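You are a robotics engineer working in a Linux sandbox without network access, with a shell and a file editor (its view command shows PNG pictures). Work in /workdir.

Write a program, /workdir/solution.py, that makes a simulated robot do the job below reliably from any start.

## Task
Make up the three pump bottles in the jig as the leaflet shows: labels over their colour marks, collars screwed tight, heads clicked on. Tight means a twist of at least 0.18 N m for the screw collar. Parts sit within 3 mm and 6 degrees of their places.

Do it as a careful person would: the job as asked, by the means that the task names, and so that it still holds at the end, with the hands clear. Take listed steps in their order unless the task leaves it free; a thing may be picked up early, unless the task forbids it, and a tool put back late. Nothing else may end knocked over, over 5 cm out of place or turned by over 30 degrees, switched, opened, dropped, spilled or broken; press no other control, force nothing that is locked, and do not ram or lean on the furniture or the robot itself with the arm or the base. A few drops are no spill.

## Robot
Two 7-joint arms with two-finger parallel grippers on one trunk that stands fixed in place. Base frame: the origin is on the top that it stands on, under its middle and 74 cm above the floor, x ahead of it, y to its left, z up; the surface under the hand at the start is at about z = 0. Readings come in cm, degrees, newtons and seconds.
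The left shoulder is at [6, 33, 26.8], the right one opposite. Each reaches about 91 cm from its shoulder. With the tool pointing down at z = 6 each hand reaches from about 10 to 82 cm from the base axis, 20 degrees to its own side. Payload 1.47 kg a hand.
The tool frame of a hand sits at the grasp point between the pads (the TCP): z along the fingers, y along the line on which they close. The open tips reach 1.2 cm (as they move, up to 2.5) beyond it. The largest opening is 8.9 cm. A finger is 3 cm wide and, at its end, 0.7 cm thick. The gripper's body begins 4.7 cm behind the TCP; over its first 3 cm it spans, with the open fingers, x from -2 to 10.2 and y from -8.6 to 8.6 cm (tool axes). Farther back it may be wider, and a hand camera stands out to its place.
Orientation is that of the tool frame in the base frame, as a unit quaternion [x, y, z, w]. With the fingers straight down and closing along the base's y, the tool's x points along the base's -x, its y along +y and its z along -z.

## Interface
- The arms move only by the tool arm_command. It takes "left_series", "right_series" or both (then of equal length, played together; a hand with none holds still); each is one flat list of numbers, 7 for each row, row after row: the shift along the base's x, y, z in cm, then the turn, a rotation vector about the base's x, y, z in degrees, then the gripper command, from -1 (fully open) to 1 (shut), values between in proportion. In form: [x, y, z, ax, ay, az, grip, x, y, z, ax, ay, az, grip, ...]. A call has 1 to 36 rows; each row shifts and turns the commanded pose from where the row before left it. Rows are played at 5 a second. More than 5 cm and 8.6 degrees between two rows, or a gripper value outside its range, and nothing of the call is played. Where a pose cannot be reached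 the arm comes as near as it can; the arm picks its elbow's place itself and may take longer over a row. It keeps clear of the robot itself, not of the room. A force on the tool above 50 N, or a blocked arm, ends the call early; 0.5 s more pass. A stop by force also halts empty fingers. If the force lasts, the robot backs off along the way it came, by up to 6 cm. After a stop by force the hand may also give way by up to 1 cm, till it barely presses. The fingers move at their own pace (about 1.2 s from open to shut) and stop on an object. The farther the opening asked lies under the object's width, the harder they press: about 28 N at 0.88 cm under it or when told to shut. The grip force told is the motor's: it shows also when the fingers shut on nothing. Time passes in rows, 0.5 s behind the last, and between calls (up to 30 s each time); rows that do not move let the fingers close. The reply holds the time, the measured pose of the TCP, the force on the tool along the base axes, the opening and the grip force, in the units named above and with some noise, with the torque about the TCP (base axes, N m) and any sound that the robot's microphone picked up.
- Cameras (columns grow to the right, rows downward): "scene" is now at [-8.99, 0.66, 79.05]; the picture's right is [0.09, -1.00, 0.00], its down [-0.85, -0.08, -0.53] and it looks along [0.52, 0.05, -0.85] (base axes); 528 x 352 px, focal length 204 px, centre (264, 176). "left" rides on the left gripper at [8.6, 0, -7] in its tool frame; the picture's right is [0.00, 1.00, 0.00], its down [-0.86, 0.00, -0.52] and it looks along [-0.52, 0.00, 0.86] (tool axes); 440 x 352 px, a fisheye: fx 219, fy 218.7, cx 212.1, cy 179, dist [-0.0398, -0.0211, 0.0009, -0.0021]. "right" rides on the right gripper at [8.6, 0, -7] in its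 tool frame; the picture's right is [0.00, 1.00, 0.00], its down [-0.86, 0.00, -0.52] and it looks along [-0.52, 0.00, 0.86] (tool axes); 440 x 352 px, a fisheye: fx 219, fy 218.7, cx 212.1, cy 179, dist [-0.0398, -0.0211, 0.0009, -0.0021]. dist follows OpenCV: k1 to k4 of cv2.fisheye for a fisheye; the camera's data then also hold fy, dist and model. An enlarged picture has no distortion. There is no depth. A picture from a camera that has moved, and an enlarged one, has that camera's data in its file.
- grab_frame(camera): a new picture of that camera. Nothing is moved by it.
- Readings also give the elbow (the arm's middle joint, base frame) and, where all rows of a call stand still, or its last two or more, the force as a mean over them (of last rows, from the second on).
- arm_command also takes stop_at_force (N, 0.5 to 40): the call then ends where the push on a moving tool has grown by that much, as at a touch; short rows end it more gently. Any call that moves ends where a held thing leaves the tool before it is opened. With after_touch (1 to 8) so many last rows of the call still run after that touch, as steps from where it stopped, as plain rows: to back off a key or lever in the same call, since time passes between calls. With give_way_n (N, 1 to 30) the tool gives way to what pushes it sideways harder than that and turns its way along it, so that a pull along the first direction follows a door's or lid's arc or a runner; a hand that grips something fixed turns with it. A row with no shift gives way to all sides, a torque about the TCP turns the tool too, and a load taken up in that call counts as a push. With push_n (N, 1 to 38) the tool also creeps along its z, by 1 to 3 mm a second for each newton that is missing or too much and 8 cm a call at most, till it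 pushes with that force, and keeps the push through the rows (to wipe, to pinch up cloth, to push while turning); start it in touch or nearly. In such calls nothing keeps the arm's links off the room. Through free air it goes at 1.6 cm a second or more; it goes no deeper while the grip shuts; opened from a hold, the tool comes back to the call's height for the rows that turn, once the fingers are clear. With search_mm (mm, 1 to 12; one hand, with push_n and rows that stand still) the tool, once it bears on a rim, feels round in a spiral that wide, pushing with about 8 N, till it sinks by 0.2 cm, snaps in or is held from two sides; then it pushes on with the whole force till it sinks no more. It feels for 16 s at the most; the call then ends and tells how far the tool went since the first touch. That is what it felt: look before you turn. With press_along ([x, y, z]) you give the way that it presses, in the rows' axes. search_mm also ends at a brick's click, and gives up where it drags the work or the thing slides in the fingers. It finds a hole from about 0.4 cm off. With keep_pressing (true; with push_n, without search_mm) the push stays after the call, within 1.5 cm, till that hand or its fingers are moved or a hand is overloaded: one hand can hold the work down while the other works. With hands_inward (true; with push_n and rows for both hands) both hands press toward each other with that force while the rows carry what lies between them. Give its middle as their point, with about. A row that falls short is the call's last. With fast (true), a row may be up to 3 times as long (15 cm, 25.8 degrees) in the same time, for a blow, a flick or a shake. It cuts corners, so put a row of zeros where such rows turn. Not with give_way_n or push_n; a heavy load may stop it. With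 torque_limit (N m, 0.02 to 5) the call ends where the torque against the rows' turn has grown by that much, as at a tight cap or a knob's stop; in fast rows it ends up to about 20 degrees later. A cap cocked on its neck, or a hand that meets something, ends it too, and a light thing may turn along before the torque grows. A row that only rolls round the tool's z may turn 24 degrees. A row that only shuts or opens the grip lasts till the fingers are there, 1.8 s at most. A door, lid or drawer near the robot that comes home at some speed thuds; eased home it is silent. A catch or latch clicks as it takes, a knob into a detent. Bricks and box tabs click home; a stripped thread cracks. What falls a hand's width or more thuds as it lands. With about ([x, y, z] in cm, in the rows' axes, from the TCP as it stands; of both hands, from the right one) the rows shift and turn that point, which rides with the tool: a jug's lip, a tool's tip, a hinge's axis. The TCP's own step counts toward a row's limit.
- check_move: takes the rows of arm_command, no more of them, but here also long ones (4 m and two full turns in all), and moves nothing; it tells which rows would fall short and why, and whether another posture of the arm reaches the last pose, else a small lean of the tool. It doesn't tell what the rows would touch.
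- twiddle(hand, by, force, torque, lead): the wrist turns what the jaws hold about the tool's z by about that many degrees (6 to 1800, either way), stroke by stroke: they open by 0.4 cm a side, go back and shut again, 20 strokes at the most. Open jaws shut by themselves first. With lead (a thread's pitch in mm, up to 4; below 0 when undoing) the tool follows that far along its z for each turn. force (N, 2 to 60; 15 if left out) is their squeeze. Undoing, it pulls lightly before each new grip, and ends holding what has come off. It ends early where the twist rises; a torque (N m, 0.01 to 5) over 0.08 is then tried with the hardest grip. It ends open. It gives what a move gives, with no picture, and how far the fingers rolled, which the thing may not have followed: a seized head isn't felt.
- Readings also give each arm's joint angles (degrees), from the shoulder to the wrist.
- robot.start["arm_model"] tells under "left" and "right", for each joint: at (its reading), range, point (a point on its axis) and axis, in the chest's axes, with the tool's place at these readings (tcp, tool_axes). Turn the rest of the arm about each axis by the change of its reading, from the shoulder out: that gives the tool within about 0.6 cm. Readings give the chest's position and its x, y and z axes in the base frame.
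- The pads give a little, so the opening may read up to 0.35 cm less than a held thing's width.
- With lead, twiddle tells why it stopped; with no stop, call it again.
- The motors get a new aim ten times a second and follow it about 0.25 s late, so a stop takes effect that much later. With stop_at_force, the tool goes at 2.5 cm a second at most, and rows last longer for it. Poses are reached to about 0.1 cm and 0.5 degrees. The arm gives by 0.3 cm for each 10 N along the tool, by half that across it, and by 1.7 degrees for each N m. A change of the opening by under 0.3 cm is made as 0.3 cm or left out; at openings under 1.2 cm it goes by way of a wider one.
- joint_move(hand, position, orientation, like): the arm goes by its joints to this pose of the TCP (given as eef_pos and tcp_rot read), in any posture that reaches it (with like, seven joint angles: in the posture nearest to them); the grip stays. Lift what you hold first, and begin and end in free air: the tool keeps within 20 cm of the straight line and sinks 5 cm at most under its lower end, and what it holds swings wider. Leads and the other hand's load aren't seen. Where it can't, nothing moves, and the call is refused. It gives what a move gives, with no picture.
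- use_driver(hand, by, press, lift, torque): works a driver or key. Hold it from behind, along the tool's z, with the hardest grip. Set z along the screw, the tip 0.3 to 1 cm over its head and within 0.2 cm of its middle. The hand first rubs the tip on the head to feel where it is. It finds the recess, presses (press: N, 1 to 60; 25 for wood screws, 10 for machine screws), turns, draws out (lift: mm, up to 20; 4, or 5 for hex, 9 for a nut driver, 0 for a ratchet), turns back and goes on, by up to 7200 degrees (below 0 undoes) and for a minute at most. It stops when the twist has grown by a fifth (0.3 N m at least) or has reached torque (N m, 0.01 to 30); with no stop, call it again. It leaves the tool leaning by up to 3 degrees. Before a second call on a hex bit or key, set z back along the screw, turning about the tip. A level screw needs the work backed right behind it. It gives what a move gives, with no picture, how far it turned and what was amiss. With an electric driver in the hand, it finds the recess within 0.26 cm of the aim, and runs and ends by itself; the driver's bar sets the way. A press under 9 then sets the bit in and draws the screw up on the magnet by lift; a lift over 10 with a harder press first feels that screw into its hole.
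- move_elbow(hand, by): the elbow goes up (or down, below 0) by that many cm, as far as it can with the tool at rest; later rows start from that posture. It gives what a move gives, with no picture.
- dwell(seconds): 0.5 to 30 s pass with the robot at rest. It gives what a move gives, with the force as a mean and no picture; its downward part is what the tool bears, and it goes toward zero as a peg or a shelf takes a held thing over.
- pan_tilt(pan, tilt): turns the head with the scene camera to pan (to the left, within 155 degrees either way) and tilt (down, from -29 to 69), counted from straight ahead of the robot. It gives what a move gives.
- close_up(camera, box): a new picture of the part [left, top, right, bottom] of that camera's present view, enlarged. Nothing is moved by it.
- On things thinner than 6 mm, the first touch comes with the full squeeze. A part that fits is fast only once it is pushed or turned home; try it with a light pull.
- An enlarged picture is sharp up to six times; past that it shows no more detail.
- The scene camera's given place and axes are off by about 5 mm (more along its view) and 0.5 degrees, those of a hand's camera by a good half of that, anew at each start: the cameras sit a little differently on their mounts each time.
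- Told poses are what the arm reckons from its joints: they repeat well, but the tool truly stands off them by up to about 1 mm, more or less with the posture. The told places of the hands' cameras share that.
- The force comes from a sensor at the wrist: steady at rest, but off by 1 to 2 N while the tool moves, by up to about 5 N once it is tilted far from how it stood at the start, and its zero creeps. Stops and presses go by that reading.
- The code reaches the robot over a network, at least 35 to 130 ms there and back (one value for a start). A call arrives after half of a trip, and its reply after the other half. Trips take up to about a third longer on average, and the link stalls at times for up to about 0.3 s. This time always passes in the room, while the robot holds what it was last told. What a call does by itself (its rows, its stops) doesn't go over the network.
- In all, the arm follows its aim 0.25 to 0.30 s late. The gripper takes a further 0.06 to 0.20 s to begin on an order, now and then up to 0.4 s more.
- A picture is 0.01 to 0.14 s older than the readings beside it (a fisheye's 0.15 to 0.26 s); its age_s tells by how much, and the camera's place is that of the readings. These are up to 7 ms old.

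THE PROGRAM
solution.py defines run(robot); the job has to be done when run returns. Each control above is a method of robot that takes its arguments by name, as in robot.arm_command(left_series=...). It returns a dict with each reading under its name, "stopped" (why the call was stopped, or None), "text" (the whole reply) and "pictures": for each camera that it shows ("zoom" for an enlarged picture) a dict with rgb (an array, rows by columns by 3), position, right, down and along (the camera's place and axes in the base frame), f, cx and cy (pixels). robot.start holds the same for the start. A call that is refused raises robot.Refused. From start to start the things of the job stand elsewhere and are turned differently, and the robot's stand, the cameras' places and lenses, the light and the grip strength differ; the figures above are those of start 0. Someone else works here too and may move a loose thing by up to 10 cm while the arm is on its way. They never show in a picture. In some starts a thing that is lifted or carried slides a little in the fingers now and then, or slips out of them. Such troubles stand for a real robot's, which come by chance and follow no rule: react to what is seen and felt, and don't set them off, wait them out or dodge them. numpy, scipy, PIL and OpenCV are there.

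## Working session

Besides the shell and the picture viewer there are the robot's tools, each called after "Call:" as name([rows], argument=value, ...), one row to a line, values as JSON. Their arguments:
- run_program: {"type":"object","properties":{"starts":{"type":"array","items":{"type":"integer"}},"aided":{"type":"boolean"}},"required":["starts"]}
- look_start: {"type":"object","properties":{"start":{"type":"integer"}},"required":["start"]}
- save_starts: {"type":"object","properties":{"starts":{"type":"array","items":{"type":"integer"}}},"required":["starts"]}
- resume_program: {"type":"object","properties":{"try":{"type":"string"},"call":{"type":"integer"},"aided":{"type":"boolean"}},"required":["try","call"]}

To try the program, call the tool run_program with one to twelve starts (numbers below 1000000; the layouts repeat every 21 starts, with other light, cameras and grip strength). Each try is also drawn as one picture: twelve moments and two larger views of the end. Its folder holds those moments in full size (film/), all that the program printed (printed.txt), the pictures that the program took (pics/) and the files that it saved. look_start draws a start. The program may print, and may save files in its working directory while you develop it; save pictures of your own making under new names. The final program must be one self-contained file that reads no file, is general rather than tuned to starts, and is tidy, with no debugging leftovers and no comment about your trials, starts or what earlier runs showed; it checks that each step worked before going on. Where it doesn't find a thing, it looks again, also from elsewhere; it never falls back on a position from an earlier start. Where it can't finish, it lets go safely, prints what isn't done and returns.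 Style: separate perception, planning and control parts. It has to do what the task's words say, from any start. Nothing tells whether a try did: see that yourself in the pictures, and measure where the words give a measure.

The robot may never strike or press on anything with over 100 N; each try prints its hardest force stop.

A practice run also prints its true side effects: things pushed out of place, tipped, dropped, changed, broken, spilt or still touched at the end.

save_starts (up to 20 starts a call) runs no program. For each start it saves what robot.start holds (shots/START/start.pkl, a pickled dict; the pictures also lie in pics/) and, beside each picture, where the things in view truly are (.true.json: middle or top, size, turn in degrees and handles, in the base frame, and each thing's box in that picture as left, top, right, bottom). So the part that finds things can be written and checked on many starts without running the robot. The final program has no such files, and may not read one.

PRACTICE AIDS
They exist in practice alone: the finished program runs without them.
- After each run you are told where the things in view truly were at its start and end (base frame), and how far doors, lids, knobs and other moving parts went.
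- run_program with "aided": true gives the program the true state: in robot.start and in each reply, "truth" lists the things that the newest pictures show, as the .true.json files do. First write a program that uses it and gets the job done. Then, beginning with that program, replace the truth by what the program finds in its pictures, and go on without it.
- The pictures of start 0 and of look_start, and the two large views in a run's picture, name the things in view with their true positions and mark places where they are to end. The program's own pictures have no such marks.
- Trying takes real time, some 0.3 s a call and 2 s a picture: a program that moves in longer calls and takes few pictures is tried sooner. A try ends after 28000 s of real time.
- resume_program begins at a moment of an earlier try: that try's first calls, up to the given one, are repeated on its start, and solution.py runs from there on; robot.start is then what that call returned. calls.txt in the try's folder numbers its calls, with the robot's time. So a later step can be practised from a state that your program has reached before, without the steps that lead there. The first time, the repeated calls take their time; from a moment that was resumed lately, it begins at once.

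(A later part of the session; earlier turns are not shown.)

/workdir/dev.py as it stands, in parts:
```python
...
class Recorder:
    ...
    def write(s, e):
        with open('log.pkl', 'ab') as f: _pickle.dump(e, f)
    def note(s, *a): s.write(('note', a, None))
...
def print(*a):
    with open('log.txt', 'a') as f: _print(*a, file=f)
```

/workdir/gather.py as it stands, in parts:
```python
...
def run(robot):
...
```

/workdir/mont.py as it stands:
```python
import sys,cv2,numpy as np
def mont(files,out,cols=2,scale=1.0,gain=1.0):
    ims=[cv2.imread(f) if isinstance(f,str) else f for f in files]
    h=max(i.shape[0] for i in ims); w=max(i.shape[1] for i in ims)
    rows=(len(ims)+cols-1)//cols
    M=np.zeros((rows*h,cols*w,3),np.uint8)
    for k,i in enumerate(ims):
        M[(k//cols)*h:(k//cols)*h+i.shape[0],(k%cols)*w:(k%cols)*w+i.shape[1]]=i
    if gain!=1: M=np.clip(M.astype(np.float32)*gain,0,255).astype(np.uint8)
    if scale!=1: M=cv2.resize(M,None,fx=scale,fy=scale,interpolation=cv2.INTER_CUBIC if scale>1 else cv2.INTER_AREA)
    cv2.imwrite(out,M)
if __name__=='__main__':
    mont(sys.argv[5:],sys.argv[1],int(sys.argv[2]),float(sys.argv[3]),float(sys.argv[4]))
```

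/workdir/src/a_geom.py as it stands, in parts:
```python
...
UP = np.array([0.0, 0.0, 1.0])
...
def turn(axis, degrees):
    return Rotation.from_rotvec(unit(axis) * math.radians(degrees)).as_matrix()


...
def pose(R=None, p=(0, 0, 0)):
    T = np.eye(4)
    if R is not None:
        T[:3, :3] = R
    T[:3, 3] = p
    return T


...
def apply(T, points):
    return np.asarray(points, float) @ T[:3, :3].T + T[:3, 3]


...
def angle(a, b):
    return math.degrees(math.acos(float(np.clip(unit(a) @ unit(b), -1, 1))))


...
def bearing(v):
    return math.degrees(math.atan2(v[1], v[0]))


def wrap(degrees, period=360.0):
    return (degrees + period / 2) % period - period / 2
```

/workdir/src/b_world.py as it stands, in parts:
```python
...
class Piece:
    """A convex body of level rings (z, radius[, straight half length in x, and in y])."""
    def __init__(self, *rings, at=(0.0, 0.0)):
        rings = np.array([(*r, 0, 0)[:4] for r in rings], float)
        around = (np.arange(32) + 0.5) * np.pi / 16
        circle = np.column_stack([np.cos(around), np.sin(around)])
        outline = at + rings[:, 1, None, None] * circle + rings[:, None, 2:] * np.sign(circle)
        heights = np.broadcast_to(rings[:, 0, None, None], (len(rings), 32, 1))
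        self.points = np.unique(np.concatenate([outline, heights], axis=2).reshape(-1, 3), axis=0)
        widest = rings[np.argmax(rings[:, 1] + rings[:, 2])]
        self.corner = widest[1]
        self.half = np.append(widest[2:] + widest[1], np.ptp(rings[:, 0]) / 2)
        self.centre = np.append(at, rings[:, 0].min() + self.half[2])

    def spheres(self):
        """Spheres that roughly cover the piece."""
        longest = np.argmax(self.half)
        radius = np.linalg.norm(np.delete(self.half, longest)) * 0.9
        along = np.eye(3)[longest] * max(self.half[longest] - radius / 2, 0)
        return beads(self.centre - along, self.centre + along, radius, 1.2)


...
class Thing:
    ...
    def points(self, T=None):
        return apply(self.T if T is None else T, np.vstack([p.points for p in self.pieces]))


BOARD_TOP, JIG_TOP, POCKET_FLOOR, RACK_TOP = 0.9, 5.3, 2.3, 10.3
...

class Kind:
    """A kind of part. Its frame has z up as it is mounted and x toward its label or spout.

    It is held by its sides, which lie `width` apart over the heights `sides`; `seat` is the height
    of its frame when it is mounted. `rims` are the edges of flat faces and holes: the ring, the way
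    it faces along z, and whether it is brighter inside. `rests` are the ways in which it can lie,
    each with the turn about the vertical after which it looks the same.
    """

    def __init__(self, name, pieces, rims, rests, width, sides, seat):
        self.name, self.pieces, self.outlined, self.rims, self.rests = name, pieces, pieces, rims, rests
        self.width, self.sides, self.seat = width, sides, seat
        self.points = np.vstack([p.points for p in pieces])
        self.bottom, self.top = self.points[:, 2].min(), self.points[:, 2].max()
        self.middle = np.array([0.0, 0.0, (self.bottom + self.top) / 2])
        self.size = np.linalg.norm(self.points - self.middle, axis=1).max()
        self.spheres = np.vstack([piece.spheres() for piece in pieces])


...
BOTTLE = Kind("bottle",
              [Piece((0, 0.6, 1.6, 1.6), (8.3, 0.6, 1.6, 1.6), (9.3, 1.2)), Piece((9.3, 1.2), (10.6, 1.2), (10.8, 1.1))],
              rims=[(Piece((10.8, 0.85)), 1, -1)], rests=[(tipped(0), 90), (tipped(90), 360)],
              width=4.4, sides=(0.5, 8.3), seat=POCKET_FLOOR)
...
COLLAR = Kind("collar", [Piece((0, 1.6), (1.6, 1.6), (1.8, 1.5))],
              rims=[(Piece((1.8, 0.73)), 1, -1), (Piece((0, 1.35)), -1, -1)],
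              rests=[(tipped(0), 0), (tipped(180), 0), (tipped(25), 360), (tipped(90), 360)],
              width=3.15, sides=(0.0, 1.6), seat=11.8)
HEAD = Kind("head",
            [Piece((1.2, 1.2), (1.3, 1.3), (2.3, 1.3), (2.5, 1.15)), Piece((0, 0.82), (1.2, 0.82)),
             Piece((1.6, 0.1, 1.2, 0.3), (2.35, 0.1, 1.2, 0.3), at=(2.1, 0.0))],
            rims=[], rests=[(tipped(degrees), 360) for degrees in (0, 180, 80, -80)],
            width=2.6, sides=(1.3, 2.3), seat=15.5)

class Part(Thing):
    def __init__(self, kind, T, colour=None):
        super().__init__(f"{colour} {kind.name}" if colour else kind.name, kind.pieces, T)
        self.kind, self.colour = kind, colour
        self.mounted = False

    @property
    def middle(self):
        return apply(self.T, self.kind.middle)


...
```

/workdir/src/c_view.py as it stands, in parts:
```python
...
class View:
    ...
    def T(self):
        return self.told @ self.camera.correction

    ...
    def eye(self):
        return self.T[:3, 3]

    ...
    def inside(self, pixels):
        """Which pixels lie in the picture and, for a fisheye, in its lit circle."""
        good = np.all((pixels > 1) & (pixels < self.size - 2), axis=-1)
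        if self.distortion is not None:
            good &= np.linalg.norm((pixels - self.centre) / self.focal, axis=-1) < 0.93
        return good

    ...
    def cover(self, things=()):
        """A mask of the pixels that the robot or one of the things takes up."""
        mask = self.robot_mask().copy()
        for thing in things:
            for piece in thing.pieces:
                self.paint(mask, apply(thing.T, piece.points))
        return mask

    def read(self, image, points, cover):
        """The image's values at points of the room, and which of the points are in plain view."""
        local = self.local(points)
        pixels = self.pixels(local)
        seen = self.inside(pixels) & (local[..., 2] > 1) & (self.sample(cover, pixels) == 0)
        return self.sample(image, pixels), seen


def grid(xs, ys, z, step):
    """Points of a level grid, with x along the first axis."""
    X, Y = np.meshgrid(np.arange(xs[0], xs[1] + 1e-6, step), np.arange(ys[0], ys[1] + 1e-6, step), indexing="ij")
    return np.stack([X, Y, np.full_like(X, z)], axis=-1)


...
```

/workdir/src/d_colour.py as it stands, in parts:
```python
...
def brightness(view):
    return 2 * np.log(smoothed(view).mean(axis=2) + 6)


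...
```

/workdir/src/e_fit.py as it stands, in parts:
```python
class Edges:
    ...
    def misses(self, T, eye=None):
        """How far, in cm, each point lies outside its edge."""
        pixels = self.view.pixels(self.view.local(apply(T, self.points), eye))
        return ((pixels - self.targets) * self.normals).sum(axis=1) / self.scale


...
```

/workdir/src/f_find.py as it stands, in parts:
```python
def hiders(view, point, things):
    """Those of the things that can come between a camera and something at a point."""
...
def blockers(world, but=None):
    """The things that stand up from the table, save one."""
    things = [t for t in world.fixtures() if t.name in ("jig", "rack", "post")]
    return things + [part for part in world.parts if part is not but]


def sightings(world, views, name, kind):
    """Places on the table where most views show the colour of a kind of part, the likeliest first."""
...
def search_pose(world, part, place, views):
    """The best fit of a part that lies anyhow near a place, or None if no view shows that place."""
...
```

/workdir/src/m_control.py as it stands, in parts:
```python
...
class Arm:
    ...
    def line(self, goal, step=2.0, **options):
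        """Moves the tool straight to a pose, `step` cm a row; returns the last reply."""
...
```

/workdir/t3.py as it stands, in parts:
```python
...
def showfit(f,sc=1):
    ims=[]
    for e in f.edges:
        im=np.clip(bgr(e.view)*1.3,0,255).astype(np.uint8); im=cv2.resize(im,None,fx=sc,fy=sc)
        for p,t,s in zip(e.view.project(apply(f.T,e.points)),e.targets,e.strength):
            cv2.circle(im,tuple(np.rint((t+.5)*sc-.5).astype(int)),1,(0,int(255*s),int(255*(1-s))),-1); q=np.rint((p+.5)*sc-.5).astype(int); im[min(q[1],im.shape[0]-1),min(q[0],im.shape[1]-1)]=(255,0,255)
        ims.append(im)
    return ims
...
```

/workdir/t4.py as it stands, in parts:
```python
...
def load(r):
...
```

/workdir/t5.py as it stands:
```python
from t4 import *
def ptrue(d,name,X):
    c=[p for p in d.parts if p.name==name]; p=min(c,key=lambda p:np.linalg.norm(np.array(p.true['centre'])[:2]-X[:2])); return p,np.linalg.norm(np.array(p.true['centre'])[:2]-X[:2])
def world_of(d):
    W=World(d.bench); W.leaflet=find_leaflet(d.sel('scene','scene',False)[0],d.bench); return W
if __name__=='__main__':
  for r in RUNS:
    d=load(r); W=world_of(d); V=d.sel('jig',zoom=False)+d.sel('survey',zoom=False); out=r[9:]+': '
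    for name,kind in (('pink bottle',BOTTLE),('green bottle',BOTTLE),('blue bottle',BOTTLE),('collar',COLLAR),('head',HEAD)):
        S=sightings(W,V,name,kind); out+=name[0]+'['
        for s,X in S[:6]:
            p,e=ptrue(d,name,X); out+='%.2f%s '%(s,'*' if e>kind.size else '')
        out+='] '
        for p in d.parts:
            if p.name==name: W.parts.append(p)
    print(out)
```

```bash
cd /workdir; cat > t7.py <<'EOF'
from t5 import *
import sys
def errs(p,T):
    k=p.kind; c=apply(T,k.middle+((1.05,0,0) if k is HEAD else 0)); e=c-np.array(p.true['centre']); tilt=angle(T[:3,2],UP)
    if k is COLLAR and tilt>90: tilt=-(180-tilt)
    dy=wrap(bearing(T[:3,0])-(p.true['yaw']-90),90 if k is BOTTLE else 360) if k is not COLLAR and not p.tilt else 0
    return e,tilt,dy
if __name__=='__main__':
  for r in RUNS[int(sys.argv[1]):int(sys.argv[2])]:
    d=load(r); W=world_of(d); V=d.sel('jig',zoom=False)+d.sel('survey',zoom=False); print(r)
    for name,kind in (('pink bottle',BOTTLE),('green bottle',BOTTLE),('blue bottle',BOTTLE),('collar',COLLAR),('head',HEAD)):
        S=sightings(W,V,name,kind)
        for s,X in S[:1 if kind is BOTTLE else 5]:
            if s<.25: continue
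            p,e0=ptrue(d,name,X); q=Part(kind,pose(),p.colour); t0=time.time()
            f=search_pose(W,q,X,V); t1=time.time()
            e,tilt,dy=errs(p,f.T)
            out='  %-12s s%.2f fit %.2f n%d '%(name,s,f.score,len(f.edges))
            if e0>kind.size: print(out,'FALSE'); continue
            out+='e%s tilt %.0f/%.0f dy %.0f (%.1fs)'%(e,tilt,p.tilt,dy,t1-t0)
            Z=[v for v in d.sel('part') if np.linalg.norm(v.note[2][:2]-p.middle[:2])<.1]
            if Z:
                g=search_pose(W,q,apply(f.T,kind.middle)*[1,1,0]+X*[0,0,1],Z); e,tilt,dy=errs(p,g.T)
                out+=' | Z %.2f n%d e%s tilt %.0f dy %.1f'%(g.score,len(g.edges),e,tilt,dy)
            print(out); q.T=f.T; W.parts.append(q)
EOF
python3 t7.py 0 3
```

```text
014_start1
  pink bottle  s0.87 fit 0.70 n4 e[0.01 0.   0.01] tilt 0/0 dy 1 (0.6s) | Z 0.66 n2 e[0.06 0.   0.02] tilt 0 dy -1.3
  green bottle s0.83 fit 0.58 n4 e[-0.    0.06 -0.02] tilt 0/0 dy 1 (0.8s) | Z 0.47 n2 e[ 0.03  0.02 -0.  ] tilt 0 dy -1.4
  blue bottle  s0.75 fit 0.57 n4 e[ 0.05  0.   -0.02] tilt 0/0 dy -3 (0.6s) | Z 0.53 n2 e[0.04 0.03 0.01] tilt 0 dy 1.6
  collar       s0.64 fit 0.62 n4 e[-0.09 -0.18 -0.26] tilt 39/35 dy 0 (0.5s) | Z 0.80 n2 e[-0.   -0.08  0.06] tilt 36 dy 0.0
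  collar       s0.64 fit 0.63 n4 e[ 0.1  -0.23 -0.15] tilt 24/21 dy 0 (0.5s) | Z 0.74 n2 e[ 0.06 -0.09  0.12] tilt 22 dy 0.0
  collar       s0.58 fit 0.70 n4 e[ 0.08 -0.11 -0.01] tilt 0/0 dy 0 (0.5s) | Z 0.79 n2 e[ 0.05 -0.06  0.08] tilt 0 dy 0.0
  collar       s0.34 fit 0.04 n4  FALSE
  head         s0.60 fit 0.56 n4 e[ 0.14 -0.12 -0.06] tilt 0/0 dy 0 (0.9s) | Z 0.56 n2 e[ 0.09 -0.07 -0.02] tilt 0 dy -2.0
  head         s0.52 fit 0.53 n4 e[ 0.16  0.02 -0.07] tilt 0/0 dy -0 (0.7s) | Z 0.55 n2 e[ 0.03 -0.   -0.04] tilt 0 dy -1.4
  head         s0.50 fit 0.59 n4 e[ 0.11 -0.09 -0.07] tilt 0/0 dy 2 (0.7s) | Z 0.53 n2 e[ 0.09 -0.05 -0.07] tilt 0 dy -3.0
  head         s0.40 fit 0.27 n4  FALSE
  head         s0.39 fit 0.13 n4  FALSE
014_start5
  pink bottle  s0.80 fit 0.71 n4 e[-0.02 -0.01 -0.01] tilt 0/0 dy 0 (0.6s) | Z 0.61 n2 e[-0.01 -0.03  0.02] tilt 0 dy -1.0
  green bottle s0.82 fit 0.36 n4 e[ 0.07  0.24 -0.  ] tilt 90/90 dy 0 (0.7s) | Z 0.38 n2 e[ 0.02  0.03 -0.14] tilt 90 dy 0.0
  blue bottle  s0.80 fit 0.55 n4 e[-0.01  0.01 -0.01] tilt 0/0 dy 3 (0.7s) | Z 0.46 n2 e[ 0.01  0.05 -0.  ] tilt 0 dy 2.8
  collar       s0.64 fit 0.63 n4 e[-0.05 -0.02 -0.18] tilt 26/23 dy 0 (0.5s) | Z 0.73 n2 e[ 0.05  0.06 -0.  ] tilt 23 dy 0.0
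  collar       s0.60 fit 0.73 n4 e[ 0.07 -0.03  0.01] tilt 0/0 dy 0 (0.5s) | Z 0.76 n2 e[ 0.01 -0.01  0.07] tilt 0 dy 0.0
  collar       s0.58 fit 0.70 n4 e[ 0.01 -0.01  0.  ] tilt 0/0 dy 0 (0.5s) | Z 0.72 n2 e[ 0.03 -0.01  0.07] tilt 0 dy 0.0
  head         s0.56 fit 0.64 n4 e[ 0.07 -0.07 -0.07] tilt 0/0 dy 1 (0.8s) | Z 0.50 n2 e[ 0.02 -0.07 -0.05] tilt 0 dy -1.2
  head         s0.54 fit 0.60 n4 e[ 0.02  0.02 -0.05] tilt 0/0 dy 1 (0.8s) | Z 0.49 n2 e[-0.02 -0.02 -0.05] tilt 0 dy -0.6
  head         s0.54 fit 0.49 n4 e[-0.05  0.   -0.06] tilt 0/0 dy -0 (0.8s) | Z 0.59 n2 e[-0.03  0.   -0.08] tilt 0 dy -0.7
  head         s0.42 fit 0.24 n4  FALSE
  head         s0.36 fit 0.13 n4  FALSE
014_start13
  pink bottle  s0.91 fit 0.65 n4 e[ 0.21  0.06 -0.01] tilt 90/90 dy 0 (0.8s) | Z 0.56 n2 e[ 0.1  -0.06 -0.18] tilt 90 dy 0.0
  green bottle s0.89 fit 0.62 n4 e[ 0.09  0.05 -0.01] tilt 0/0 dy -0 (0.6s) | Z 0.54 n2 e[ 0.05  0.06 -0.03] tilt 0 dy -0.3
  blue bottle  s0.78 fit 0.65 n4 e[-0.01  0.01 -0.03] tilt 0/0 dy 1 (0.6s) | Z 0.40 n2 e[-0.02  0.04  0.03] tilt 0 dy -1.2
  collar       s0.59 fit 0.74 n4 e[ 0.02 -0.01 -0.  ] tilt 0/0 dy 0 (0.5s) | Z 0.74 n2 e[ 0.03 -0.04  0.  ] tilt 0 dy 0.0
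  collar       s0.58 fit 0.77 n4 e[ 0.06 -0.03  0.01] tilt 0/0 dy 0 (0.6s) | Z 0.74 n2 e[ 0.04 -0.02  0.02] tilt 0 dy 0.0
  collar       s0.54 fit 0.71 n4 e[ 0.03 -0.02 -0.  ] tilt 0/0 dy 0 (0.5s) | Z 0.79 n2 e[0.03 0.02 0.04] tilt 0 dy 0.0
  collar       s0.30 fit 0.14 n4  FALSE
  head         s0.60 fit 0.73 n4 e[ 0.05  0.02 -0.06] tilt 0/0 dy -0 (0.8s) | Z 0.59 n2 e[-0.04  0.02 -0.07] tilt 0 dy 1.3
  head         s0.59 fit 0.65 n4 e[ 0.11 -0.08 -0.07] tilt 0/0 dy -0 (0.8s) | Z 0.60 n2 e[ 0.06 -0.02 -0.11] tilt 0 dy -0.0
  head         s0.47 fit 0.60 n4 e[ 0.07 -0.01 -0.07] tilt 180/180 dy 0 (0.8s) | Z 0.52 n2 e[ 0.07 -0.   -0.07] tilt 180 dy 0.0
  head         s0.38 fit 0.15 n4  FALSE
  head         s0.37 fit 0.21 n4  FALSE
```

```bash
cd /workdir; (python3 t7.py 3 10 > v/t7a.txt &  python3 t7.py 10 16 > v/t7b.txt; wait); cat v/t7a.txt v/t7b.txt | python3 -c "
import sys,re
import numpy as np
F={};T={}
for l in sys.stdin:
    if not l.startswith('  '): run=l.strip(); continue
    k=l.split()[0]; sc=float(re.search(r'fit ([\d.]+)',l).group(1))
    if 'FALSE' in l:
        F.setdefault(k,[]).append(sc)
        if sc>.28: print(run,l.rstrip())
        continue
    T.setdefault(k,[]).append(sc)
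    es=[np.array(x.split(),float) for x in re.findall(r'e\[([^\]]*)\]',l)]
    ti=re.search(r'tilt (-?\d+)/(\d+)',l); t2=re.findall(r'tilt (-?\d+) dy (-?[\d.]+)',l)
    bad=np.abs(es[0]).max()>.3 or (len(es)>1 and np.abs(es[1]).max()>.15) or abs(int(ti.group(1))-int(ti.group(2)))>6 or sc<.42 or (t2 and (abs(int(t2[-1][0])-int(ti.group(2)))>3 or abs(float(t2[-1][1]))>4))
    if bad: print(run[9:],l.rstrip())
for k in T: print(k,'true',np.percentile(T[k],[0,10,50]),len(T[k]),'false',np.percentile(F.get(k,[0]),[50,90,100]))
"
```

```text
0   head         s0.50 fit 0.46 n4 e[ 0.12 -0.17 -0.06] tilt 0/0 dy -2 (0.9s) | Z 0.59 n2 e[-0.16  0.07 -0.26] tilt 14 dy -2.1
0   head         s0.49 fit 0.40 n4 e[-0.05 -0.01 -0.06] tilt 0/0 dy -7 (1.2s) | Z 0.49 n2 e[-0.03 -0.   -0.12] tilt 0 dy -0.8
2   pink bottle  s0.95 fit 0.54 n4 e[ 0.1   0.43 -0.81] tilt 91/90 dy 0 (0.6s) | Z 0.42 n2 e[-0.03  0.14 -0.42] tilt 87 dy 0.0
2   green bottle s0.85 fit 0.51 n4 e[-0.    0.02 -0.02] tilt 0/0 dy 0 (0.6s) | Z 0.55 n2 e[ 0.03 -0.03 -0.01] tilt 0 dy -4.6
3   green bottle s0.96 fit 0.38 n4 e[-0.36  0.05 -0.6 ] tilt 90/90 dy 0 (0.6s) | Z 0.48 n2 e[ 0.04 -0.06 -0.57] tilt 89 dy 0.0
3   head         s0.53 fit 0.55 n4 e[ 0.01 -0.03 -0.06] tilt 0/0 dy -0 (0.8s) | Z 0.51 n2 e[ 0.03 -0.16 -0.05] tilt 15 dy 0.8
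015_start3   head         s0.51 fit 0.32 n4  FALSE
4   green bottle s0.92 fit 0.55 n4 e[-0.05 -0.14 -0.02] tilt 90/90 dy 0 (0.7s) | Z 0.40 n2 e[ 0.06  0.16 -0.01] tilt 90 dy 0.0
4   head         s0.58 fit 0.58 n4 e[ 0.17 -0.13 -0.06] tilt 0/0 dy 1 (0.8s) | Z 0.56 n2 e[ 0.05 -0.05 -0.17] tilt 0 dy 2.6
6   head         s0.44 fit 0.37 n4 e[-0.23  0.11 -0.06] tilt 0/0 dy -2 (0.7s) | Z 0.51 n2 e[-0.01 -0.01 -0.08] tilt 0 dy -1.7
6   head         s0.40 fit 0.33 n4 e[-0.01 -0.2  -0.05] tilt 0/0 dy 6 (0.8s) | Z 0.46 n2 e[-0.    0.01 -0.09] tilt 0 dy -1.7
8   head         s0.48 fit 0.55 n4 e[ 0.04 -0.33 -0.06] tilt 180/180 dy 0 (0.7s) | Z 0.60 n2 e[-0.04 -0.07 -0.09] tilt 180 dy 0.0
10   green bottle s0.90 fit 0.64 n4 e[ 0.07 -0.03  0.  ] tilt 0/0 dy -0 (0.8s) | Z 0.49 n2 e[0.04 0.05 0.01] tilt 0 dy -4.6
015_start10   head         s0.46 fit 0.37 n4  FALSE
10   head         s0.46 fit 0.48 n4 e[ 0.06 -0.05 -0.06] tilt 0/0 dy 1 (0.8s) | Z 0.44 n2 e[ 0.09 -0.03  0.06] tilt 17 dy -0.4
015_start10   head         s0.38 fit 0.35 n4  FALSE
11   green bottle s0.68 fit 0.44 n4 e[-0.14  0.22 -0.38] tilt 95/90 dy 0 (0.6s) | Z 0.40 n2 e[ 0.16  0.11 -0.01] tilt 90 dy 0.0
11   collar       s0.62 fit 0.59 n4 e[ 0.05 -0.06 -0.09] tilt 31/23 dy 0 (0.4s) | Z 0.68 n2 e[-0.03 -0.13 -0.09] tilt 23 dy 0.0
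11   head         s0.50 fit 0.41 n4 e[ 0.09 -0.14 -0.06] tilt 0/0 dy 1 (0.7s) | Z 0.43 n2 e[ 0.03  0.03 -0.09] tilt 0 dy -1.4
12   green bottle s0.78 fit 0.25 n4 e[ 0.5  -2.03 -0.  ] tilt 90/90 dy 0 (0.8s) | Z 0.38 n2 e[ 0.44 -2.37 -0.01] tilt 90 dy 0.0
16   green bottle s0.83 fit 0.57 n4 e[-0.15  0.44 -0.6 ] tilt 94/90 dy 0 (0.6s) | Z 0.40 n2 e[-0.06 -0.01 -0.1 ] tilt 90 dy 0.0
16   head         s0.57 fit 0.59 n4 e[ 0.02 -0.05 -0.07] tilt 0/0 dy 0 (0.7s) | Z 0.63 n2 e[ 0.03 -0.12  0.05] tilt 9 dy -0.8
16   head         s0.52 fit 0.54 n4 e[ 0.18 -0.04 -0.07] tilt 0/0 dy 1 (0.8s) | Z 0.69 n1 e[-0.51  0.02 -0.47] tilt 6 dy 0.6
18   green bottle s0.84 fit 0.51 n4 e[ 0.03  0.02 -0.  ] tilt 0/0 dy -2 (0.6s) | Z 0.48 n2 e[ 0.04  0.02 -0.  ] tilt 0 dy 5.0
18   head         s0.58 fit 0.44 n4 e[ 0.37 -0.34  0.25] tilt 81/90 dy 0 (0.7s) | Z 0.45 n2 e[ 0.05 -0.02 -0.04] tilt 98 dy 0.0
18   head         s0.51 fit 0.49 n4 e[ 0.15 -0.04 -0.05] tilt 0/0 dy 4 (0.7s) | Z 0.47 n2 e[-0.07 -0.09 -0.03] tilt 17 dy 0.8
19   green bottle s0.93 fit 0.53 n4 e[ 0.1  -0.17 -0.02] tilt 90/90 dy 0 (0.6s) | Z 0.45 n2 e[-0.07 -0.22 -0.39] tilt 88 dy 0.0
19   head         s0.43 fit 0.35 n4 e[ 0.21 -0.02 -0.05] tilt 180/180 dy 0 (0.8s) | Z 0.47 n2 e[-0.   -0.02 -0.11] tilt 180 dy 0.0
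pink true [0.47  0.508 0.68 ] 13 false [0. 0. 0.]
green true [0.25  0.392 0.52 ] 13 false [0. 0. 0.]
blue true [0.44 0.54 0.57] 13 false [0. 0. 0.]
collar true [0.54 0.59 0.66] 39 false [0.12  0.174 0.23 ]
head true [0.33  0.408 0.51 ] 39 false [0.2  0.29 0.37]
```

```bash
cd /workdir; cat > t8.py <<'EOF'
from t7 import *
ims=[]
for a in sys.argv[1:]:
    n,name,k=a.split(':'); r=[x for x in RUNS if x.endswith('start'+n)][0]
    d=load(r); W=world_of(d); W.parts=[p for p in d.parts if not p.tilt]
    p=[p for p in d.parts if name in p.name][int(k)]; W.parts=[q for q in W.parts if q is not p]
    Z=[v for v in d.sel('part') if np.linalg.norm(v.note[2][:2]-p.middle[:2])<.1]
    X=np.array(p.true['centre'])*[1,1,0]+UP
    g=search_pose(W,p,X,Z); print(a,g.score,errs(p,g.T),p.true)
    ims+=showfit(g)
mont(ims,'v/a.png',4,.9)
EOF
python3 t8.py 12:green:0 2:pink:0 3:green:0 19:green:0
```

```text
12:green:0 0.5583393587882811 (array([ 0.22,  0.02, -0.03]), 89.97448489465786, 0) {'name': 'green refill bottle', 'centre': [39.8, 40.4, 2.2], 'size': [4.4, 4.4, 10.8], 'yaw': 5.0, 'tilt': 90, 'foot_top_z': [0.0, 4.4]}
2:pink:0 0.41751998468773915 (array([-0.04,  0.14, -0.42]), 86.67060472638286, 0) {'name': 'pink refill bottle', 'centre': [26.7, 29.5, 2.8], 'size': [4.4, 4.4, 10.8], 'yaw': 3.0, 'tilt': 90, 'foot_top_z': [-0.3, 5.9]}
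3:green:0 0.480102982242801 (array([ 0.05, -0.06, -0.57]), 89.08118493098453, 0) {'name': 'green refill bottle', 'centre': [24.0, 45.4, 2.8], 'size': [4.4, 4.4, 10.8], 'yaw': -178.0, 'tilt': 90, 'foot_top_z': [-0.3, 5.9]}
19:green:0 0.445565208890614 (array([-0.07, -0.22, -0.39]), 88.24727172383284, 0) {'name': 'green refill bottle', 'centre': [60.1, 23.2, 2.2], 'size': [4.4, 4.4, 10.8], 'yaw': 122.0, 'tilt': 90, 'foot_top_z': [0.0, 4.4]}
```

View /workdir/v/a.png

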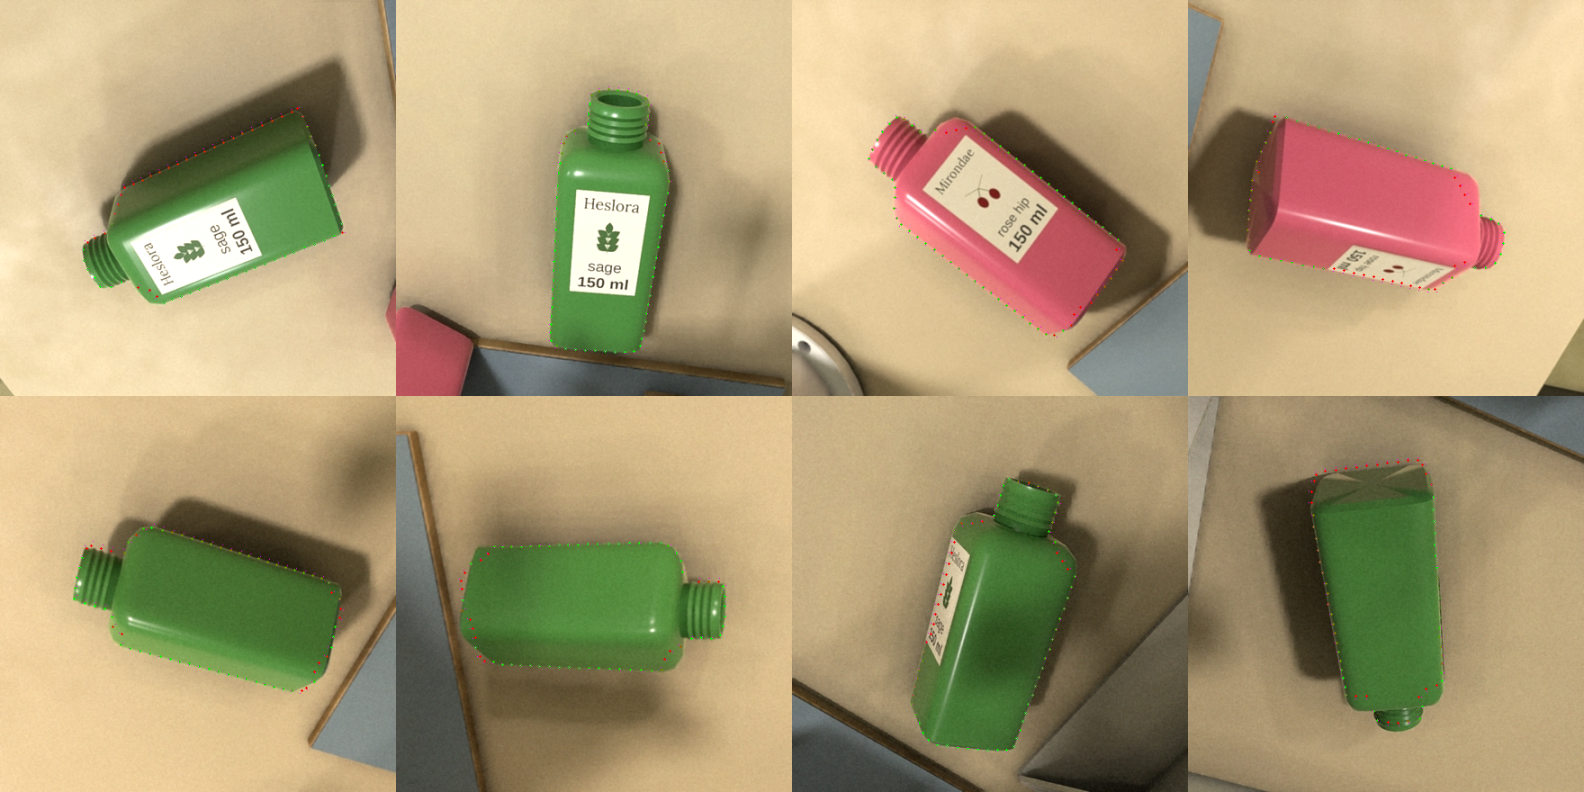

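```bash
cd /workdir; sed -i 's/print(a,g.score,errs(p,g.T),p.true)/print(a,"%.2f"%g.score,errs(p,g.T),p.tilt,p.true["foot_top_z"],p.true["yaw"])/' t8.py; python3 t8.py 18:head:0 18:head:1 18:head:2 13:head:0 13:head:1 13:head:2
```

```text
18:head:0 0.42 (array([ 0.09, -0.1 , -0.07]), 0.02342537709779598, -2.271762572819) 0 [0.9, 3.4] -3.0
18:head:1 0.46 (array([ 0.07, -0.06, -0.12]), 94.09036516987045, 0) 90 [-0.9, 2.9] 23.0
18:head:2 0.48 (array([-0.08, -0.09, -0.03]), 17.35814072247253, 0.8601342735031778) 0 [0.9, 3.4] 32.0
13:head:0 0.52 (array([ 0.07, -0.  , -0.07]), 179.97978979957816, 0) 180 [0.0, 2.5] 160.0
13:head:1 0.60 (array([ 0.06, -0.02, -0.11]), 0.01239992388747107, -0.00422574969343259) 0 [0.9, 3.4] -148.0
13:head:2 0.59 (array([-0.04,  0.02, -0.07]), 0.00657335068269764, 1.2550520469355888) 0 [0.9, 3.4] -103.0
```

View /workdir/v/a.png

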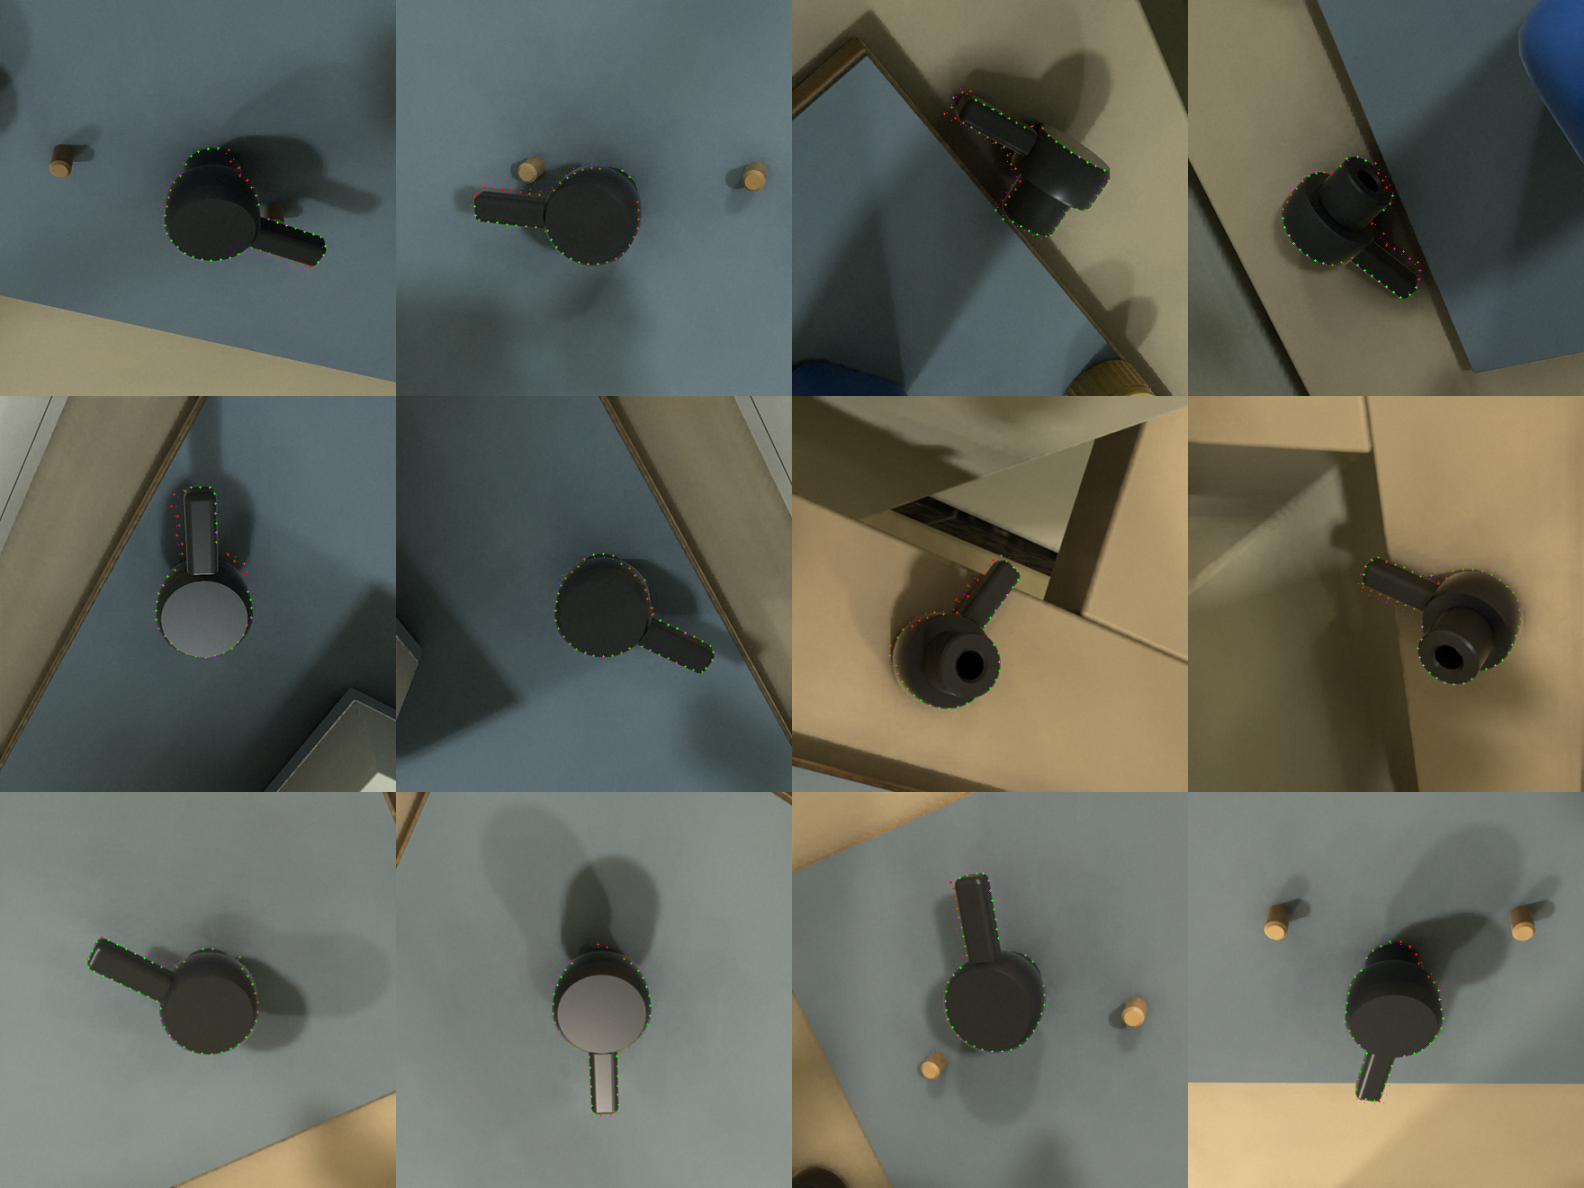

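```bash
cd /workdir; cat > t9.py <<'EOF'
from t7 import *
which=sys.argv[1]
cases=[]
for r in RUNS[::(2 if which!='bottle' else 2)]+['015_start19']:
    d=load(r); W=world_of(d)
    for p in d.parts:
        if p.kind.name!=which or (p.tilt not in(0,180,90)) or (p.tilt==90 and (which!='bottle' or p.true['centre'][2]>2.5)): continue
        W.parts=[q for q in d.parts if not q.tilt and q is not p]
        Z=[v for v in d.sel('part') if np.linalg.norm(v.note[2][:2]-p.middle[:2])<.1]
        if len(Z)<2: continue
        X=np.array(p.true['centre'])*[1,1,0]+UP
        if which=='insert':
            g=Fit(p.kind,p.T,Z,EVIDENCE[p.name],RESTING,(.3,.2,.12))
        else: g=search_pose(W,p,X,Z)
        if abs(wrap(angle(g.T[:3,2],UP),90))>1: continue
        for v in Z: EVIDENCE[p.name](v); brightness(v)
        cases.append((p.name,g.T,Z,[v.cover(hiders(v,X,blockers(W,p))) for v in Z]))
print(len(cases))
if which=='head':
    x=dict(rc=1.3,z0=1.2,c0=.1,z2=2.3,rt=1.15,rs=.82,sz0=1.6,sz1=2.35,sw=.4,sc=.15,sl=3.4,cs=.05)
    def make(p):
        s=lambda z,w:(z,.02,(p['sl']-1)/2-.02,w-.02)
        return Kind('head',[Piece((p['z0'],p['rc']-p['c0']),(p['z0']+p['c0'],p['rc']),(p['z2'],p['rc']),(2.5,p['rt'])),Piece((0,p['rs']-p['cs']),(p['cs'],p['rs']),(p['z0'],p['rs'])),
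          Piece(s(p['sz0'],p['sw']-p['sc']),s(p['sz0']+p['sc'],p['sw']),s(p['sz1']-p['sc'],p['sw']),s(p['sz1'],p['sw']-p['sc']),at=((p['sl']+1)/2,0))],[],[],1,1,1)
elif which=='collar':
    x=dict(r=1.6,z=1.6,rt=1.5,h=1.8,hole=.73,c0=.05)
    def make(p): return Kind('collar',[Piece((0,p['r']-p['c0']),(p['c0'],p['r']),(p['z'],p['r']),(p['h'],p['rt']))],[(Piece((p['h'],p['hole'])),1,-1)],[],1,1,1)
else:
    x=dict(w=2.2,c=.6,z1=8.2,z2=8.8,i2=.2,z3=9.2,i3=.7,rn=1.2,rt=1.1,zt=10.6,top=10.8,m=.85,b=.05)
    def make(p):
        ring=lambda z,i:(z,p['c'],p['w']-p['c']-i,p['w']-p['c']-i)
        return Kind('bottle',[Piece(ring(0,p['b']),ring(p['b'],0),ring(p['z1'],0),ring(p['z2'],p['i2']),ring(p['z3'],p['i3'])),Piece((p['z3'],p['rn']),(p['zt'],p['rn']),(p['top'],p['rt']))],[(Piece((p['top'],p['m'])),1,-1)],[],1,1,1)
def score(p,upd=False):
    k=make(p); s=[]
    for i,(name,T,Z,C) in enumerate(cases):
        f=Fit(k,T,Z,EVIDENCE[name],RESTING,(.15,),C); s.append(np.mean([np.mean(e.strength/(1+(e.misses(f.T)/.04)**2)) for e in f.edges]))
        if upd: cases[i]=(name,f.T,Z,C)
    return np.mean(s)
best=score(x,True); print(best)
for step in (.1,.05,.05,.025,.025):
    for k in x:
        for sg in (1,-1):
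            moved=False
            while True:
                y=dict(x); y[k]=round(y[k]+sg*step,3)
                if y[k]<0.01: break
                s=score(y)
                if s>best+3e-4: best,x,moved=s,y,True
                else: break
            if moved: break
    best=score(x,True); print(step,'%.3f'%best,x,flush=True)
EOF
(timeout 560 python3 t9.py head > v/h.txt 2>&1 & (timeout 200 python3 t9.py collar; timeout 360 python3 t9.py bottle) > v/c.txt 2>&1; wait); cat v/h.txt v/c.txt
```

```text
22
0.5253134982346993
0.1 0.617 {'rc': 1.3, 'z0': 1.6, 'c0': 0.1, 'z2': 2.2, 'rt': 1.15, 'rs': 0.82, 'sz0': 1.7, 'sz1': 2.35, 'sw': 0.4, 'sc': 0.15, 'sl': 3.3, 'cs': 0.05}
0.05 0.626 {'rc': 1.3, 'z0': 1.5, 'c0': 0.1, 'z2': 2.2, 'rt': 1.15, 'rs': 0.82, 'sz0': 1.7, 'sz1': 2.35, 'sw': 0.4, 'sc': 0.15, 'sl': 3.3, 'cs': 0.05}
0.05 0.626 {'rc': 1.3, 'z0': 1.5, 'c0': 0.1, 'z2': 2.2, 'rt': 1.15, 'rs': 0.82, 'sz0': 1.7, 'sz1': 2.35, 'sw': 0.4, 'sc': 0.15, 'sl': 3.3, 'cs': 0.05}
0.025 0.633 {'rc': 1.3, 'z0': 1.5, 'c0': 0.075, 'z2': 2.2, 'rt': 1.175, 'rs': 0.845, 'sz0': 1.7, 'sz1': 2.35, 'sw': 0.4, 'sc': 0.15, 'sl': 3.3, 'cs': 0.075}
0.025 0.643 {'rc': 1.275, 'z0': 1.475, 'c0': 0.025, 'z2': 2.275, 'rt': 1.175, 'rs': 0.845, 'sz0': 1.7, 'sz1': 2.35, 'sw': 0.4, 'sc': 0.15, 'sl': 3.3, 'cs': 0.075}
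19
0.6223812841540056
0.1 0.697 {'r': 1.6, 'z': 1.7, 'rt': 1.5, 'h': 1.8, 'hole': 0.73, 'c0': 0.05}
0.05 0.712 {'r': 1.6, 'z': 1.75, 'rt': 1.5, 'h': 1.8, 'hole': 0.73, 'c0': 0.05}
0.05 0.713 {'r': 1.6, 'z': 1.75, 'rt': 1.55, 'h': 1.8, 'hole': 0.73, 'c0': 0.05}
0.025 0.716 {'r': 1.6, 'z': 1.75, 'rt': 1.55, 'h': 1.825, 'hole': 0.73, 'c0': 0.05}
0.025 0.716 {'r': 1.6, 'z': 1.75, 'rt': 1.55, 'h': 1.825, 'hole': 0.73, 'c0': 0.05}
25
0.4846563025019106
0.1 0.586 {'w': 2.2, 'c': 0.8, 'z1': 8.2, 'z2': 8.9, 'i2': 0.2, 'z3': 9.1, 'i3': 0.7, 'rn': 1.3, 'rt': 1.0, 'zt': 10.6, 'top': 10.7, 'm': 0.85, 'b': 0.15}
0.05 0.609 {'w': 2.2, 'c': 0.75, 'z1': 8.3, 'z2': 8.85, 'i2': 0.2, 'z3': 9.1, 'i3': 0.7, 'rn': 1.25, 'rt': 1.2, 'zt': 10.45, 'top': 10.7, 'm': 0.85, 'b': 0.15}
0.05 0.612 {'w': 2.2, 'c': 0.75, 'z1': 8.25, 'z2': 8.85, 'i2': 0.2, 'z3': 9.15, 'i3': 0.7, 'rn': 1.25, 'rt': 1.2, 'zt': 10.45, 'top': 10.7, 'm': 0.85, 'b': 0.15}
0.025 0.614 {'w': 2.2, 'c': 0.775, 'z1': 8.275, 'z2': 8.85, 'i2': 0.2, 'z3': 9.15, 'i3': 0.7, 'rn': 1.225, 'rt': 1.2, 'zt': 10.45, 'top': 10.7, 'm': 0.85, 'b': 0.15}
0.025 0.615 {'w': 2.2, 'c': 0.775, 'z1': 8.3, 'z2': 8.85, 'i2': 0.2, 'z3': 9.15, 'i3': 0.7, 'rn': 1.225, 'rt': 1.2, 'zt': 10.45, 'top': 10.7, 'm': 0.85, 'b': 0.15}
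```

```bash
cd /workdir; python3 - <<'EOF'
import re
s=open('src/b_world.py').read()
a=s.index('class Kind:'); b=s.index('class Part(Thing):')
s=s[:a]+'''class Grip:
    """Two sides of a part that lie `width` apart over some heights, at these turns about its axis."""

    def __init__(self, width, heights, rolls=range(0, 360, 15), cost=0.0):
        self.width, self.heights, self.rolls, self.cost = width, heights, rolls, cost


class Kind:
    """A kind of part. Its frame has z up as it is mounted and x toward its label or spout.

    `rims` are the edges of flat faces and holes: the ring, the way it faces along z, and whether it
    is brighter inside. `rests` are the ways in which it lies on level ground and `leans` some in
    which it lies on an edge, each with the turn about the vertical after which it looks the same.
    `seat` is the height of its frame when it is mounted.
    """

    def __init__(self, name, pieces, rims, rests, leans, grips, seat):
        self.name, self.pieces, self.outlined, self.rims = name, pieces, pieces, rims
        self.rests, self.leans, self.grips, self.seat = rests, leans, grips, seat
        self.width = grips[0].width
        self.points = np.vstack([p.points for p in pieces])
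        self.bottom, self.top = self.points[:, 2].min(), self.points[:, 2].max()
        self.middle = np.array([0.0, 0.0, (self.bottom + self.top) / 2])
        self.size = np.linalg.norm(self.points - self.middle, axis=1).max()
        self.spheres = np.vstack([piece.spheres() for piece in pieces])


def tipped(degrees, roll=0):
    return turn((1, 0, 0), degrees) @ turn(UP, roll)


BOTTLE = Kind("bottle",
              [Piece(*[(z, 0.75, half, half) for z, half in ((0, 1.3), (0.15, 1.45), (8.3, 1.45), (8.85, 1.25), (9.15, 0.75))]),
               Piece((9.15, 1.22), (10.5, 1.22), (10.75, 1.15))],
              rims=[(Piece((10.75, 0.85)), 1, -1)],
              rests=[(tipped(0), 90), (tipped(90), 360), (tipped(90, 45), 360)], leans=[],
              grips=[Grip(4.4, (0.5, 8.3), range(0, 360, 90)), Grip(5.6, (0.5, 8.3), range(45, 360, 90), 2.0)],
              seat=POCKET_FLOOR)
INSERT = Kind("insert",
              [Piece((0, 1.15), (0.2, 1.15)), Piece((0.2, 0.68), (2.3, 0.68), (2.4, 0.55)),
               Piece((2.4, 0.35), (3.5, 0.35), (3.6, 0.27)), Piece((-3.3, 0.2), (-2.5, 0.75), (0, 0.75)),
               Piece((-8.8, 0.2), (-3.3, 0.2))],
              rims=[(Piece((3.6, 0.27)), 1, 1)], rests=[(tipped(84), 360)], leans=[],
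              grips=[Grip(1.36, (0.2, 2.3))], seat=13.1)
COLLAR = Kind("collar", [Piece((0, 1.55), (0.05, 1.6), (1.75, 1.6), (1.8, 1.55))],
              rims=[(Piece((1.8, 0.73)), 1, -1), (Piece((0, 1.35)), -1, -1)],
              rests=[(tipped(0), 0), (tipped(180), 0), (tipped(90), 360)], leans=[(tipped(25), 360), (tipped(155), 360)],
              grips=[Grip(3.12, (0.05, 1.75))], seat=11.8)
HEAD = Kind("head",
            [Piece((1.25, 1.18), (1.5, 1.29), (2.25, 1.29), (2.5, 1.17)), Piece((0, 0.77), (0.07, 0.84), (1.25, 0.84)),
             Piece(*[(z, 0.02, 1.13, half) for z, half in ((1.7, 0.23), (1.85, 0.38), (2.2, 0.38), (2.35, 0.23))], at=(2.15, 0))],
            rims=[], rests=[(tipped(0), 360), (tipped(180), 360), (tipped(90, -16), 360), (tipped(-90, 16), 360)], leans=[],
            grips=[Grip(2.6, (1.4, 2.3)), Grip(1.66, (0.05, 1.2), cost=1.0)], seat=15.5)


'''+s[b:]
s=s.replace("widest = rings[np.argmax(rings[:, 1] + rings[:, 2])]","widest = rings[np.argmax(rings[:, 1:] @ (2, 1, 1))]")
open('src/b_world.py','w').write(s)
EOF
cat > t10.py <<'EOF'
from t5 import *
ims=[]
def rect(v,T,xs,ys,step):
    g=grid(xs,ys,0,step); val,seen=v.read(v.rgb,apply(T,g),np.zeros(v.rgb.shape[:2],np.uint8)); im=np.ascontiguousarray(val[...,::-1])
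    return im
d=load('015_start18'); 
F=d.bench@pose(np.array([[0,0,-1],[0,-1,0],[-1,0,0.]]).T,(-4.5,0,0))   # x -> down, y -> -y
V=d.sel('scene','scene',True)+[v for v in d.sel('jig',zoom=True) if v.eye[0]<d.bench[0,3]-10][:2]
for v in V:
    im=rect(v,F,(-6,0),(-14,14),.025)
    for z in range(0,7): cv2.line(im,(0,z*40),(8,z*40),(0,0,255))
    for y in range(0,29): cv2.line(im,(y*40,0),(y*40,8),(0,0,255))
    ims.append(im)
mont(ims,'v/a.png',1,.8,1.3)
ims=[]
for v in d.sel('part')[:]:
    if v.note[1]=='insert': ims.append(bgr(v))
for v in d.sel('survey',zoom=False):
    im=rect(v,d.bench@pose(turn(UP,180),(0,0,.9)),(6,14),(18,36),.04)
    if v.camera.name=='right':
        for y in (21,27,33): cv2.circle(im,(int((y-18)/.04),100),3,(0,0,255))
        ims.append(im)
mont(ims+[cv2.imread('v/a.png')[:440,:440]],'v/b.png',3,1,1.2)
EOF
python3 t10.py; python3 mont.py v/c.png 1 1 1 v/a.png v/b.png; grep -n "twiddle\|stop_at_force\|push_n" exp[4-8].py | cut -c1-220 | head -30
```

```text
exp4.py:7:    x.move(R,pose(DOWN(0),[39.05,-14.05,14]),step=.4,stop_at_force=4); info(x,R); side('a3',[39,-14,14],8)
exp4.py:8:    x.rec(robot.arm_command(right_series=[0,0,0,0,0,0,1]*5,push_n=8,search_mm=3)); info(x,R);side('a4',[39,-14,14],8)
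exp4.py:10:        x.rec(robot.twiddle(hand=R,by=720,force=20,torque=0.25,lead=3)); info(x,R); print(x.r['time'],np.degrees(x.q(R))); side(f't{i}',[39,-14,14],8)
exp5.py:12:    x.move(R,pose(DOWN(-150),[39.07,-14.03,17]),step=.3,stop_at_force=3); info(x,R); side('h7',[39,-14,17],7)
exp6.py:11:        x.move(R,shifted(T,[0,0,-2]),step=.2,stop_at_force=3); info(x,R)
exp7.py:4:    x.grip(R,0.0); T=pose(DOWN(-150),[39.07,-14.03,22.5]); x.move(R,T); x.move(R,shifted(T,[0,0,-3]),step=.2,stop_at_force=2); info(x,R); side('h7',[39,-14,17],7)
exp8.py:8:    x.grip(R,0); x.move(R,pose(DOWN(0),[31,-16,25])); x.move(R,pose(DOWN(0),[31,-16,5])); x.move(R,pose(DOWN(0),[35,-16,5]),step=.4,stop_at_force=25);info(x,R)
```

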